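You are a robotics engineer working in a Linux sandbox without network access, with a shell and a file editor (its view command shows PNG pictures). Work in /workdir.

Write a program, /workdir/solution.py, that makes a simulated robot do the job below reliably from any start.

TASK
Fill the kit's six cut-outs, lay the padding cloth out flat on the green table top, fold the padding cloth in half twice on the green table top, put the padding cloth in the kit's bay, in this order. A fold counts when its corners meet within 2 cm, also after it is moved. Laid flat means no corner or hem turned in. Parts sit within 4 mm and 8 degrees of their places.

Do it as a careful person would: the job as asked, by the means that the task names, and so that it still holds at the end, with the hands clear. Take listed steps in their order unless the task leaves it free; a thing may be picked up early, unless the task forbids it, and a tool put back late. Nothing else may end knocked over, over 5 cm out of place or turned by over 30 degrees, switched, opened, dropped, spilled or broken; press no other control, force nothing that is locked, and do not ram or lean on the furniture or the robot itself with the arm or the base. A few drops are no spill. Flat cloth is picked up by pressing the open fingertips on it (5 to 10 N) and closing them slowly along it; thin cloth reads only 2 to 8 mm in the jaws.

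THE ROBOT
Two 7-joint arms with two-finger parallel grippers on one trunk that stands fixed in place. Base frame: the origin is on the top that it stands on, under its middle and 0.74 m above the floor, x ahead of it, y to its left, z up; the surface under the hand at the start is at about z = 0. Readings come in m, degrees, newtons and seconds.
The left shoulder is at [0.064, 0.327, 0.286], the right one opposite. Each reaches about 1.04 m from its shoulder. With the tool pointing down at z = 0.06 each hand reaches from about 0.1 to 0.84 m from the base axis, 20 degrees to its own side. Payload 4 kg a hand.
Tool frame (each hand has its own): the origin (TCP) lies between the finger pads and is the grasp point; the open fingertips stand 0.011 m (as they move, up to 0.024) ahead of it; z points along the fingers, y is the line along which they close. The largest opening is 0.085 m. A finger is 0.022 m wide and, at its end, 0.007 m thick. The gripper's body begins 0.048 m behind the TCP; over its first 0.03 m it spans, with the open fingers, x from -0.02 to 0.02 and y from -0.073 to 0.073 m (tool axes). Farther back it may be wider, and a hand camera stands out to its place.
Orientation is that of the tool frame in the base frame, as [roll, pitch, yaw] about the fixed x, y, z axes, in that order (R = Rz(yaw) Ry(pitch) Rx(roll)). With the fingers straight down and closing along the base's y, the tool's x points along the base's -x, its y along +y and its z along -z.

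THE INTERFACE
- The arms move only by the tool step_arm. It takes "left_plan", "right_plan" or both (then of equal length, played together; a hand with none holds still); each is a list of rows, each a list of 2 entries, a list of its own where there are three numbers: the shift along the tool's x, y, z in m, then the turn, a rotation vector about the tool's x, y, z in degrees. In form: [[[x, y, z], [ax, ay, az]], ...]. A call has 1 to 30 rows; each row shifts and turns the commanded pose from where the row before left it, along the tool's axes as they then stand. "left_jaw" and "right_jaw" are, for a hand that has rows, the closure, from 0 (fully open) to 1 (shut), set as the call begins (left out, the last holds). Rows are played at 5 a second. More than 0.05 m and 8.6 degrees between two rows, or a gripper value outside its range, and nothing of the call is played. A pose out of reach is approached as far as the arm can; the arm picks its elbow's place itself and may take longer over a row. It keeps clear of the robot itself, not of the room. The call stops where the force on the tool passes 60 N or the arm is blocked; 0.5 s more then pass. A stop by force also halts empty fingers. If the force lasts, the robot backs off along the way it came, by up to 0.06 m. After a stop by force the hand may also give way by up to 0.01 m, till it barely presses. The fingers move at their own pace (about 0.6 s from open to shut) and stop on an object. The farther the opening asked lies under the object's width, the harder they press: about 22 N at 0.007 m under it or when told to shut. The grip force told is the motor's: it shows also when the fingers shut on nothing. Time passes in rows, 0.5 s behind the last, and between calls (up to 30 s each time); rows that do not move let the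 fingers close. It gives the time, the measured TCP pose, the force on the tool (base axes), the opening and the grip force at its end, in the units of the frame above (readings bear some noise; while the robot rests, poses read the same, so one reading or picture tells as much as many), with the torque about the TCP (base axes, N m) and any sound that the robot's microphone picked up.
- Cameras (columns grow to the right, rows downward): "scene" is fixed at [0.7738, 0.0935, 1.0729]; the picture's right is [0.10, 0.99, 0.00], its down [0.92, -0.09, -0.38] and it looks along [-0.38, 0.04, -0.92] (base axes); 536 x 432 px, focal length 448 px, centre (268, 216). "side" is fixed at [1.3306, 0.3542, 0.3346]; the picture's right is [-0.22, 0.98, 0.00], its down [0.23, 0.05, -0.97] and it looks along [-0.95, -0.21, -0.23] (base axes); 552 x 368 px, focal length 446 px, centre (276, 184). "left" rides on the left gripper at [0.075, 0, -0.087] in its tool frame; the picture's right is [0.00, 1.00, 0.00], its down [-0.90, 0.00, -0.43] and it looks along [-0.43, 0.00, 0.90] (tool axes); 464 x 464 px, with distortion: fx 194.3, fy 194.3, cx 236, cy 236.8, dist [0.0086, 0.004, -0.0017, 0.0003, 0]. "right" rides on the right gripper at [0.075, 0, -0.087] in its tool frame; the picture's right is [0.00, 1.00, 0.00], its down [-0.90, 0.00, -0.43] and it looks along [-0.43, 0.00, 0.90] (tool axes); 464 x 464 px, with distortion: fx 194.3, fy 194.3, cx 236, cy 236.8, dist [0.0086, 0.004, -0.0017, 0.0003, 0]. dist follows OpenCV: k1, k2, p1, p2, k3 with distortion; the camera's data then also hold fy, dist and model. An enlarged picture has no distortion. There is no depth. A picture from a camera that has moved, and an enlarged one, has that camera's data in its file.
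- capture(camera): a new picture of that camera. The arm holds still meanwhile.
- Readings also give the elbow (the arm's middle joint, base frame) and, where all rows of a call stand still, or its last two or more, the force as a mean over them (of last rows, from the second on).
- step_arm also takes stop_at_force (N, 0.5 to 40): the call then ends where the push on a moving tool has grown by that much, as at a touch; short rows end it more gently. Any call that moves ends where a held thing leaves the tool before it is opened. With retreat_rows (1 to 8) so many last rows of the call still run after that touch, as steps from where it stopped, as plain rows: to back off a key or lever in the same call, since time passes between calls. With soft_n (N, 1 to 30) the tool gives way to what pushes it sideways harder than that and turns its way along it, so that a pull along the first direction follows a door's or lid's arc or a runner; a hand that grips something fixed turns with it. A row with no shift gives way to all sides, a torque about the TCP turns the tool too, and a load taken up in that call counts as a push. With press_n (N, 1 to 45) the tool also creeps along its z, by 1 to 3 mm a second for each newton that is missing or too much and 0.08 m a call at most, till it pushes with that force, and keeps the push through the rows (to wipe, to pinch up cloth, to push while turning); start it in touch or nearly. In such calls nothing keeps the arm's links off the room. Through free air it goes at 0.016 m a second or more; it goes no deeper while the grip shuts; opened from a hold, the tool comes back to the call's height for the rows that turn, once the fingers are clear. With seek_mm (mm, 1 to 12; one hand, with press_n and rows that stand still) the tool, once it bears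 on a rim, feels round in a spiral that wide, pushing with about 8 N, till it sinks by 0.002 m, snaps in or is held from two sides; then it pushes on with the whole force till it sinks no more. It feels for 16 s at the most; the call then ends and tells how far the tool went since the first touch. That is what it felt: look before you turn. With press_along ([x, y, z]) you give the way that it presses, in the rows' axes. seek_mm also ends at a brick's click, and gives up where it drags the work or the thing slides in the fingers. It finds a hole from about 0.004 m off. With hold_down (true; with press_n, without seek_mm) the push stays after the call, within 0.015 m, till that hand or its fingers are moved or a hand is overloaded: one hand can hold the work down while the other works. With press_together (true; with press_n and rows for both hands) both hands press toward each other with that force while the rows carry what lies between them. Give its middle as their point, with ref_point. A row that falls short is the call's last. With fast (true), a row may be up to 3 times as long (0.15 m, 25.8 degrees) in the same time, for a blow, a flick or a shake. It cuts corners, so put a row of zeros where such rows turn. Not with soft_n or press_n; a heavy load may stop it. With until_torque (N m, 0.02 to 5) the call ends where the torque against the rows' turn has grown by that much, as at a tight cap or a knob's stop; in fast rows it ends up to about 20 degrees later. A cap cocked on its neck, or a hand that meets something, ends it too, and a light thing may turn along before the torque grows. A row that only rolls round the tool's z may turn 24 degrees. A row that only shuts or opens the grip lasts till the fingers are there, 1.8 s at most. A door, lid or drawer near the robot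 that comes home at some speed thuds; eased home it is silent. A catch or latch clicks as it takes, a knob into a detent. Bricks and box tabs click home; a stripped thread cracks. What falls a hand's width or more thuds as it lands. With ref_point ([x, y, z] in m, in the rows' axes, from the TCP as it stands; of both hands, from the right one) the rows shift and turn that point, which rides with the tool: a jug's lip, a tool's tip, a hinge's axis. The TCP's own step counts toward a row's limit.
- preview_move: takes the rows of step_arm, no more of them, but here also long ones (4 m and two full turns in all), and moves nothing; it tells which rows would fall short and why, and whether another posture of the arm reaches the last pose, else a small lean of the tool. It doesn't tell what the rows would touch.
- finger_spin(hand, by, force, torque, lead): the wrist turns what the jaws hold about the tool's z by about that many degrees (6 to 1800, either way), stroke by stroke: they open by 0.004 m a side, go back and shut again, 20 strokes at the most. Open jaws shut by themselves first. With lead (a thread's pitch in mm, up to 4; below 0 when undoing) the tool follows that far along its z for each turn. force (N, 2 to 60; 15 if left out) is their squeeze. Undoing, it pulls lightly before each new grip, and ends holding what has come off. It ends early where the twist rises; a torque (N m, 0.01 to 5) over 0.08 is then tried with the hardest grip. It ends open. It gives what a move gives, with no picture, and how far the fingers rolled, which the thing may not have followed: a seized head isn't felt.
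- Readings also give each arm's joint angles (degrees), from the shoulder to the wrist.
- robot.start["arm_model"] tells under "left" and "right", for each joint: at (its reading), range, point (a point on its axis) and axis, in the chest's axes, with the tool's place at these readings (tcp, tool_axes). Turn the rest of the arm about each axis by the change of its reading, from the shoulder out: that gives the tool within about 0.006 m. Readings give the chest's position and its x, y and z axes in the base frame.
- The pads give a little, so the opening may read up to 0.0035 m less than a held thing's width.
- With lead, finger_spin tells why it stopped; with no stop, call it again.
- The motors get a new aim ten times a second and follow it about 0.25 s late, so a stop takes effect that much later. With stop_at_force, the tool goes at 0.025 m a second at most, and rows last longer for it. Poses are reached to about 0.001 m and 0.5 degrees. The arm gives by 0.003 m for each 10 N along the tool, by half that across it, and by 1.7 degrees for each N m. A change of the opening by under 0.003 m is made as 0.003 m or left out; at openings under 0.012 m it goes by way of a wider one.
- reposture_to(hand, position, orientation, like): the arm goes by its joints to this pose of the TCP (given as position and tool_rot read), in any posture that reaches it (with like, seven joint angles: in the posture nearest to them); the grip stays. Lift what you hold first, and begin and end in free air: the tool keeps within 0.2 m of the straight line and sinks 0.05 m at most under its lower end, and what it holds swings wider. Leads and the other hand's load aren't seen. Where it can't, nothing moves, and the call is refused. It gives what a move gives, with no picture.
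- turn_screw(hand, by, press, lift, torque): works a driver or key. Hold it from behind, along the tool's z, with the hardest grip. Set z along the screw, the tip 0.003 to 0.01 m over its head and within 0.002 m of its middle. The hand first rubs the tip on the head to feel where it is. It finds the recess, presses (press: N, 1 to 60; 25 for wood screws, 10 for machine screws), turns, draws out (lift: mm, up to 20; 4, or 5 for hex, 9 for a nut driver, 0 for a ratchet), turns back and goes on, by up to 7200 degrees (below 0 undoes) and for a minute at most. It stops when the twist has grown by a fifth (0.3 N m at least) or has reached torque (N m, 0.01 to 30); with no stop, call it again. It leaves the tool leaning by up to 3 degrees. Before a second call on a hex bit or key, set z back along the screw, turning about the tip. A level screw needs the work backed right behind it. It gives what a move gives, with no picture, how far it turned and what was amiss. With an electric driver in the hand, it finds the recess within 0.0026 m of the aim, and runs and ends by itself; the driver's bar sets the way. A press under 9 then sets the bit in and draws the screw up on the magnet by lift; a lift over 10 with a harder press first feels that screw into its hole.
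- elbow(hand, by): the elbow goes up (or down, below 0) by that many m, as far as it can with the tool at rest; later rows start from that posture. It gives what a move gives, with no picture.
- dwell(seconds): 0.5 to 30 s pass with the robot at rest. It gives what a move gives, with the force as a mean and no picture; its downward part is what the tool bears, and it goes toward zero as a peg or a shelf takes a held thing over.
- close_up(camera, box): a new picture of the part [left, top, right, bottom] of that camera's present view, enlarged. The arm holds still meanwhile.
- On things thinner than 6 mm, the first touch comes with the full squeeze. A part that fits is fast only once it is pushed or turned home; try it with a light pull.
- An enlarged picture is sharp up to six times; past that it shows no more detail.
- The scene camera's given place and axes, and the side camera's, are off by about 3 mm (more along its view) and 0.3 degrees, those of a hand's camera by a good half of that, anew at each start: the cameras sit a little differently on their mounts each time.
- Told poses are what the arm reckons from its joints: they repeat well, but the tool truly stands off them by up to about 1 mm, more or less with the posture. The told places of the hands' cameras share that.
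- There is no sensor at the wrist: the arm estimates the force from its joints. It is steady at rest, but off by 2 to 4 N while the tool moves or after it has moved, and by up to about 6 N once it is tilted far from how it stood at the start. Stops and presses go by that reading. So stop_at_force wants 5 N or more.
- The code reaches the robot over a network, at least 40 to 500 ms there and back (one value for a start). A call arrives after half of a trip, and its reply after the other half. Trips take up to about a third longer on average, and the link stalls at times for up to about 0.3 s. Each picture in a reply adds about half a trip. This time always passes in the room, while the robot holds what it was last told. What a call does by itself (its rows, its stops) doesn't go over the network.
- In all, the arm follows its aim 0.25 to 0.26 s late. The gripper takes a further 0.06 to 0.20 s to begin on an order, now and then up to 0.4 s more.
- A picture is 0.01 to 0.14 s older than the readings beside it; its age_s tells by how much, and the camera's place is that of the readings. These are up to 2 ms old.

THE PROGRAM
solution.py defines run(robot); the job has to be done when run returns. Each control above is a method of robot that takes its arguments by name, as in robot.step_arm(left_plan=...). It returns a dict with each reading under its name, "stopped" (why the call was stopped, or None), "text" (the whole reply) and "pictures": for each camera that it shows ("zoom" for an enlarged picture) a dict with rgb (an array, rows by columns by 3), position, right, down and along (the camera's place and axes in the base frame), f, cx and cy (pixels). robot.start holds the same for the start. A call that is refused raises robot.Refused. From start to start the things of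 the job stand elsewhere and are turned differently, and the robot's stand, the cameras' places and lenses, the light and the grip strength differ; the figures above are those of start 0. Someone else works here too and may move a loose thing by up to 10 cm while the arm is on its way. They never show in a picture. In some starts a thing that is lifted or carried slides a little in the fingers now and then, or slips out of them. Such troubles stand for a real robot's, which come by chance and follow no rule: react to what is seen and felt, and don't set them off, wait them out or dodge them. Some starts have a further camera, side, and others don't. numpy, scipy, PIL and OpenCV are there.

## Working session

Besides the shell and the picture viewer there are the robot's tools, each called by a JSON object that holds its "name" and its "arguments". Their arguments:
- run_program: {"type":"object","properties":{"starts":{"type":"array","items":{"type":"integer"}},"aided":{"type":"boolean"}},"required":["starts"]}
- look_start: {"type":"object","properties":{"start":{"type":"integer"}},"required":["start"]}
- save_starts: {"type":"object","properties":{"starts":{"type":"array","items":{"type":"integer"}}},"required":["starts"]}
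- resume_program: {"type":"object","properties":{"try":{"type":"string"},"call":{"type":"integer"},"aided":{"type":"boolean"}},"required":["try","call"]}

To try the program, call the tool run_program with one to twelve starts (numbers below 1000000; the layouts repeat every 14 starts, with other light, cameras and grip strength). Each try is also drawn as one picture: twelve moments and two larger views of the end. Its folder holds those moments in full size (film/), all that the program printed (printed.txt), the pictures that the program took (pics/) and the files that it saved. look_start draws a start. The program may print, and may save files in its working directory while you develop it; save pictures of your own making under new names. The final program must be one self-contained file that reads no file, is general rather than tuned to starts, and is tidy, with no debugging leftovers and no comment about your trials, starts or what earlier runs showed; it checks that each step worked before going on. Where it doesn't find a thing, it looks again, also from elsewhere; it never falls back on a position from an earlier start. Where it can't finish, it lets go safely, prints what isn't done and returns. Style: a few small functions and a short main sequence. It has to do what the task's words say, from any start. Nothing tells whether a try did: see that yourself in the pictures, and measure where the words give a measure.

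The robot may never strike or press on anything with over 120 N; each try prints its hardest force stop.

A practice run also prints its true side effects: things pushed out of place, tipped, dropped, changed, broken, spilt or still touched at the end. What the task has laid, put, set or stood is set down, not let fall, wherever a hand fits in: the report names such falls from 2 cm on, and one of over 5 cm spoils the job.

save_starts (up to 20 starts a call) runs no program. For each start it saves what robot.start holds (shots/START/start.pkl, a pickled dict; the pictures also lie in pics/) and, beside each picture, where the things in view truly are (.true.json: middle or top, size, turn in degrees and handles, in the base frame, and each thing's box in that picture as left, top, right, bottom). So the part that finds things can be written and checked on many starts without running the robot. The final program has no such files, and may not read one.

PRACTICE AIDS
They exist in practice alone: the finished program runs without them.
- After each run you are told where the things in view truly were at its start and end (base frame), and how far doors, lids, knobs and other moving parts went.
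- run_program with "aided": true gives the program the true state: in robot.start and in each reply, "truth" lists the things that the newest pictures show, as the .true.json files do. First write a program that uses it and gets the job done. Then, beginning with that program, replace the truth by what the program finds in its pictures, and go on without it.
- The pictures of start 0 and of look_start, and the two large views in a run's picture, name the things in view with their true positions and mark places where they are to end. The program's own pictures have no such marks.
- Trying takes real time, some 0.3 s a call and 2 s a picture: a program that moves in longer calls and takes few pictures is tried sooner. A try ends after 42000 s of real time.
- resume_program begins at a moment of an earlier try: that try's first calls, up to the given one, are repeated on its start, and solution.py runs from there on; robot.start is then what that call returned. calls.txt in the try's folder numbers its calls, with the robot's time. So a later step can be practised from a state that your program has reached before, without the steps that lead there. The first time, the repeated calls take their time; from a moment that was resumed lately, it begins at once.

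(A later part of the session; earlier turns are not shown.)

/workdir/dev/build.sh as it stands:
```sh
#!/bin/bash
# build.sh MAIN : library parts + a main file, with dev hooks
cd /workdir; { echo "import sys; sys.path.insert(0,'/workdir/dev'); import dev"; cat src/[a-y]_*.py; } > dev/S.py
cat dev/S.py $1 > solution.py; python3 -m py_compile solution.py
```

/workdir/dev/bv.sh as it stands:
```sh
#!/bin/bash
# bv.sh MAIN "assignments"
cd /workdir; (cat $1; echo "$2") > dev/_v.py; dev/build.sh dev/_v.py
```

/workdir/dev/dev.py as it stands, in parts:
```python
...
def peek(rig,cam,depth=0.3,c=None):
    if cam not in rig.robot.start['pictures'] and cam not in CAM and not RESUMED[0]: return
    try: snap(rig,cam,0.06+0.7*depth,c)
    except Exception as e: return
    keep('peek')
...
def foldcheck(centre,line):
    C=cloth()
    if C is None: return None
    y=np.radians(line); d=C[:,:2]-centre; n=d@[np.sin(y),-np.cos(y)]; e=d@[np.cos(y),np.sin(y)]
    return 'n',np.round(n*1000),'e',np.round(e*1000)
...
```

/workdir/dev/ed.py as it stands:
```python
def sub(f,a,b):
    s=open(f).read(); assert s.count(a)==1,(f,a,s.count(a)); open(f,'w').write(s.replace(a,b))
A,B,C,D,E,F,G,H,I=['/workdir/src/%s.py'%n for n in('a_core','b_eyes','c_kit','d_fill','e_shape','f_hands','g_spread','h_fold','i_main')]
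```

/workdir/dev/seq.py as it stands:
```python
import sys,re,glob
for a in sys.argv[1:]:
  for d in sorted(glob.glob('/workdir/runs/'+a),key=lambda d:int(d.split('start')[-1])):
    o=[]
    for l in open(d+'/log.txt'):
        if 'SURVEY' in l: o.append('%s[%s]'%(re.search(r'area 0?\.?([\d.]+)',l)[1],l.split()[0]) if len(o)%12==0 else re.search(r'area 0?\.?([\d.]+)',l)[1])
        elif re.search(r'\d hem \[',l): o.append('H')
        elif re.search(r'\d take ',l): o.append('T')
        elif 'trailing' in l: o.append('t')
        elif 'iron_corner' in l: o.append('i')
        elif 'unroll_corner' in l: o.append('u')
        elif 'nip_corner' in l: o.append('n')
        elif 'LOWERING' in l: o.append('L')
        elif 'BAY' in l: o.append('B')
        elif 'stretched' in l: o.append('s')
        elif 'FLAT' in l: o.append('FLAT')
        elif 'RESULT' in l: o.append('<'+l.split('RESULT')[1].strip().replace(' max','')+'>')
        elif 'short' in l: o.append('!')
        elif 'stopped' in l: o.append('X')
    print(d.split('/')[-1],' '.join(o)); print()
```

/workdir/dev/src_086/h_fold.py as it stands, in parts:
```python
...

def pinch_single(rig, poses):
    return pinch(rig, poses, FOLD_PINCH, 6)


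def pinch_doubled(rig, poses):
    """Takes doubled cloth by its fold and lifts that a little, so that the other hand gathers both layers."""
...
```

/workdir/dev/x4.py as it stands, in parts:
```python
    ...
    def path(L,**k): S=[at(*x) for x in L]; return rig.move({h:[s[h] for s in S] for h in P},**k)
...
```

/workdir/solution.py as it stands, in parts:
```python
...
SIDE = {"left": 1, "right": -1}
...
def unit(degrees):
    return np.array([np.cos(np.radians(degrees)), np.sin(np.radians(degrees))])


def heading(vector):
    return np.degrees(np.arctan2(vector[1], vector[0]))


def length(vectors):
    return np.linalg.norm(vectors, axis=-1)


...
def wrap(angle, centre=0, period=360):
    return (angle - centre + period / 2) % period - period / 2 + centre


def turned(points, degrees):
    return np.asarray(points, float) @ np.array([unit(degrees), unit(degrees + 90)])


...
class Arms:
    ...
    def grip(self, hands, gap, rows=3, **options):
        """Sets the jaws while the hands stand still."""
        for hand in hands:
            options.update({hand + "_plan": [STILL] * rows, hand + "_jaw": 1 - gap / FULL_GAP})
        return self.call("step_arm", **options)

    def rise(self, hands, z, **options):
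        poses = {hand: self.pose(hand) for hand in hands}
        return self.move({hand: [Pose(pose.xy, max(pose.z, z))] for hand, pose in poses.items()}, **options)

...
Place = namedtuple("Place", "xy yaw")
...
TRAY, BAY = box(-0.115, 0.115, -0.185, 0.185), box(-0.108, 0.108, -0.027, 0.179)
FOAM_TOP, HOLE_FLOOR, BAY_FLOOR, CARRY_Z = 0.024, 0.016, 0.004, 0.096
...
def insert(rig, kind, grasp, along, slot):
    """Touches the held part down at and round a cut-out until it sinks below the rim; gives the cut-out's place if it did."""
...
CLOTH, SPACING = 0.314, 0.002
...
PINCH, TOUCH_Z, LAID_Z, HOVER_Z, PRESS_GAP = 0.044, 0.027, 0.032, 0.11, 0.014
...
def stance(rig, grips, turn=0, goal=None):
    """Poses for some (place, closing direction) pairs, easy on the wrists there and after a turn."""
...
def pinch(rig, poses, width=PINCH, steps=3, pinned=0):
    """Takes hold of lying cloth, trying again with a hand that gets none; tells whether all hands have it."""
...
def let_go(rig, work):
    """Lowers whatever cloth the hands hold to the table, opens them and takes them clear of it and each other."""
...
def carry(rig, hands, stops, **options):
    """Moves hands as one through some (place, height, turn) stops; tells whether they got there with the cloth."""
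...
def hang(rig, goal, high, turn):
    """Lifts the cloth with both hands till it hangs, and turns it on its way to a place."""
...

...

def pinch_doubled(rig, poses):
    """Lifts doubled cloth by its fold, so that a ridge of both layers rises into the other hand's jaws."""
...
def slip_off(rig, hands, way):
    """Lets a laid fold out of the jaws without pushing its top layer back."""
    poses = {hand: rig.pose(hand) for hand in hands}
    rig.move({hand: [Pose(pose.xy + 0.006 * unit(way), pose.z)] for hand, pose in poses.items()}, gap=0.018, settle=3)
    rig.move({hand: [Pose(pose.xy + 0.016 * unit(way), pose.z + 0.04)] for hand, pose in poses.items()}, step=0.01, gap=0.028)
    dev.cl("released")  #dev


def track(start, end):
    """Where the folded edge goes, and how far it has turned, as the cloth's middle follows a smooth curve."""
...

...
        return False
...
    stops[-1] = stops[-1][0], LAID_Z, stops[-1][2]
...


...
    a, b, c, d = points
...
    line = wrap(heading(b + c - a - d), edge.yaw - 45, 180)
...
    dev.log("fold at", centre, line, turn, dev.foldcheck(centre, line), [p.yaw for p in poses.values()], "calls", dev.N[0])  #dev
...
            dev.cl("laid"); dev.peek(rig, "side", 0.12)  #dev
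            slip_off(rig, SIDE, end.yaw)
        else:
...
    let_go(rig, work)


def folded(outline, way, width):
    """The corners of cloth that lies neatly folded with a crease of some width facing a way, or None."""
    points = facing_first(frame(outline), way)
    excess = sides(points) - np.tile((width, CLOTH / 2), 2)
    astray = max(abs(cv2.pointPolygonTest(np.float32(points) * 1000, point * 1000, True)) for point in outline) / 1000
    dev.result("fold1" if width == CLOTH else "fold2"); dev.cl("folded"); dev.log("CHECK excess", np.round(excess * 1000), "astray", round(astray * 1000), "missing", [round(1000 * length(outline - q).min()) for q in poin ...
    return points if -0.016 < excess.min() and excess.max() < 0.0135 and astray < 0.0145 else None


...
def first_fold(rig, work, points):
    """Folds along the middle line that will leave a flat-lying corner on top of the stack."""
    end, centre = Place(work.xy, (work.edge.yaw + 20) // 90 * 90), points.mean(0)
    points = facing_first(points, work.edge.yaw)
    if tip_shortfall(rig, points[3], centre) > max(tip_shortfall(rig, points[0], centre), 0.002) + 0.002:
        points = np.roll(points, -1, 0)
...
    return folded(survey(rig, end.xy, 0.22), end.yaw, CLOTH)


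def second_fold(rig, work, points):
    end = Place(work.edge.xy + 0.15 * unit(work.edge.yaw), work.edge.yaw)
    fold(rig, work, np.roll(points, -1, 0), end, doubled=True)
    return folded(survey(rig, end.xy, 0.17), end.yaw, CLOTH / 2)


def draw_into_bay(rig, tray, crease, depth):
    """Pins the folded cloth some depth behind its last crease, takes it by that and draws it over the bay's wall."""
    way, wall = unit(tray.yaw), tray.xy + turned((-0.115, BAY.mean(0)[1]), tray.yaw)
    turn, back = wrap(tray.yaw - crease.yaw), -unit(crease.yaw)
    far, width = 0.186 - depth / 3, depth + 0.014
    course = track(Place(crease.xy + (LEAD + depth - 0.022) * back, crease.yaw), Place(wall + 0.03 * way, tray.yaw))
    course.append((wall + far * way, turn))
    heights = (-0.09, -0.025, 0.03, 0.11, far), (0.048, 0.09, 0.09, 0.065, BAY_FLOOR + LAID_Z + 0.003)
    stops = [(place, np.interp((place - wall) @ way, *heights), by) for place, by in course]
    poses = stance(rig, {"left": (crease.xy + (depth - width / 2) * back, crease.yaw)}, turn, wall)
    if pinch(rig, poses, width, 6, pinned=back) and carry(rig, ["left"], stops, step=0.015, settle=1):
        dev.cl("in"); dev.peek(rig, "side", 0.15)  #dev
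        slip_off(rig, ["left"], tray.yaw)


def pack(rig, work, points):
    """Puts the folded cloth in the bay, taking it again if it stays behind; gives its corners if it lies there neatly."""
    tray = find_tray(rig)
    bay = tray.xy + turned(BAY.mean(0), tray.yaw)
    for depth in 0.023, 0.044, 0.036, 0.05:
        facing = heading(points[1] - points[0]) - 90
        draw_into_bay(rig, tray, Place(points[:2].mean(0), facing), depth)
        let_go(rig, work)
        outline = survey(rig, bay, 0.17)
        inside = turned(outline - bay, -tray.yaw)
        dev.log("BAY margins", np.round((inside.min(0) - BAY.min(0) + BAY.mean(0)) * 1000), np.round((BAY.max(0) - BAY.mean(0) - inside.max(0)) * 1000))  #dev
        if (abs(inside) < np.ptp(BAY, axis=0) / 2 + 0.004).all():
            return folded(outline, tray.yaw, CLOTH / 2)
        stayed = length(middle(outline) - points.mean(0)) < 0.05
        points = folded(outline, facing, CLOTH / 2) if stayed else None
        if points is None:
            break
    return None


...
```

View /workdir/dev/m1.png

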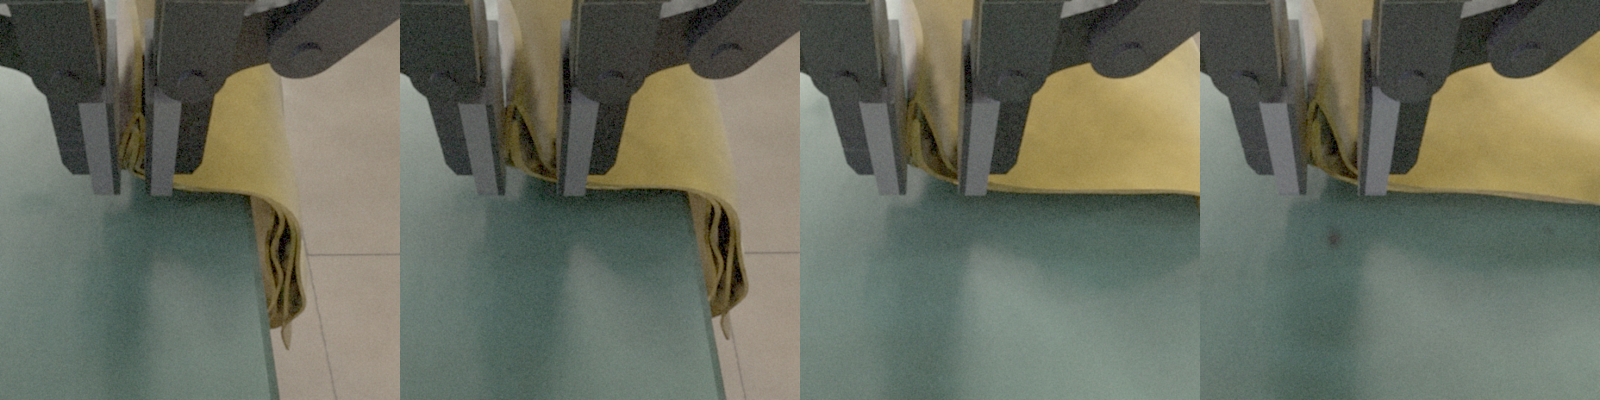

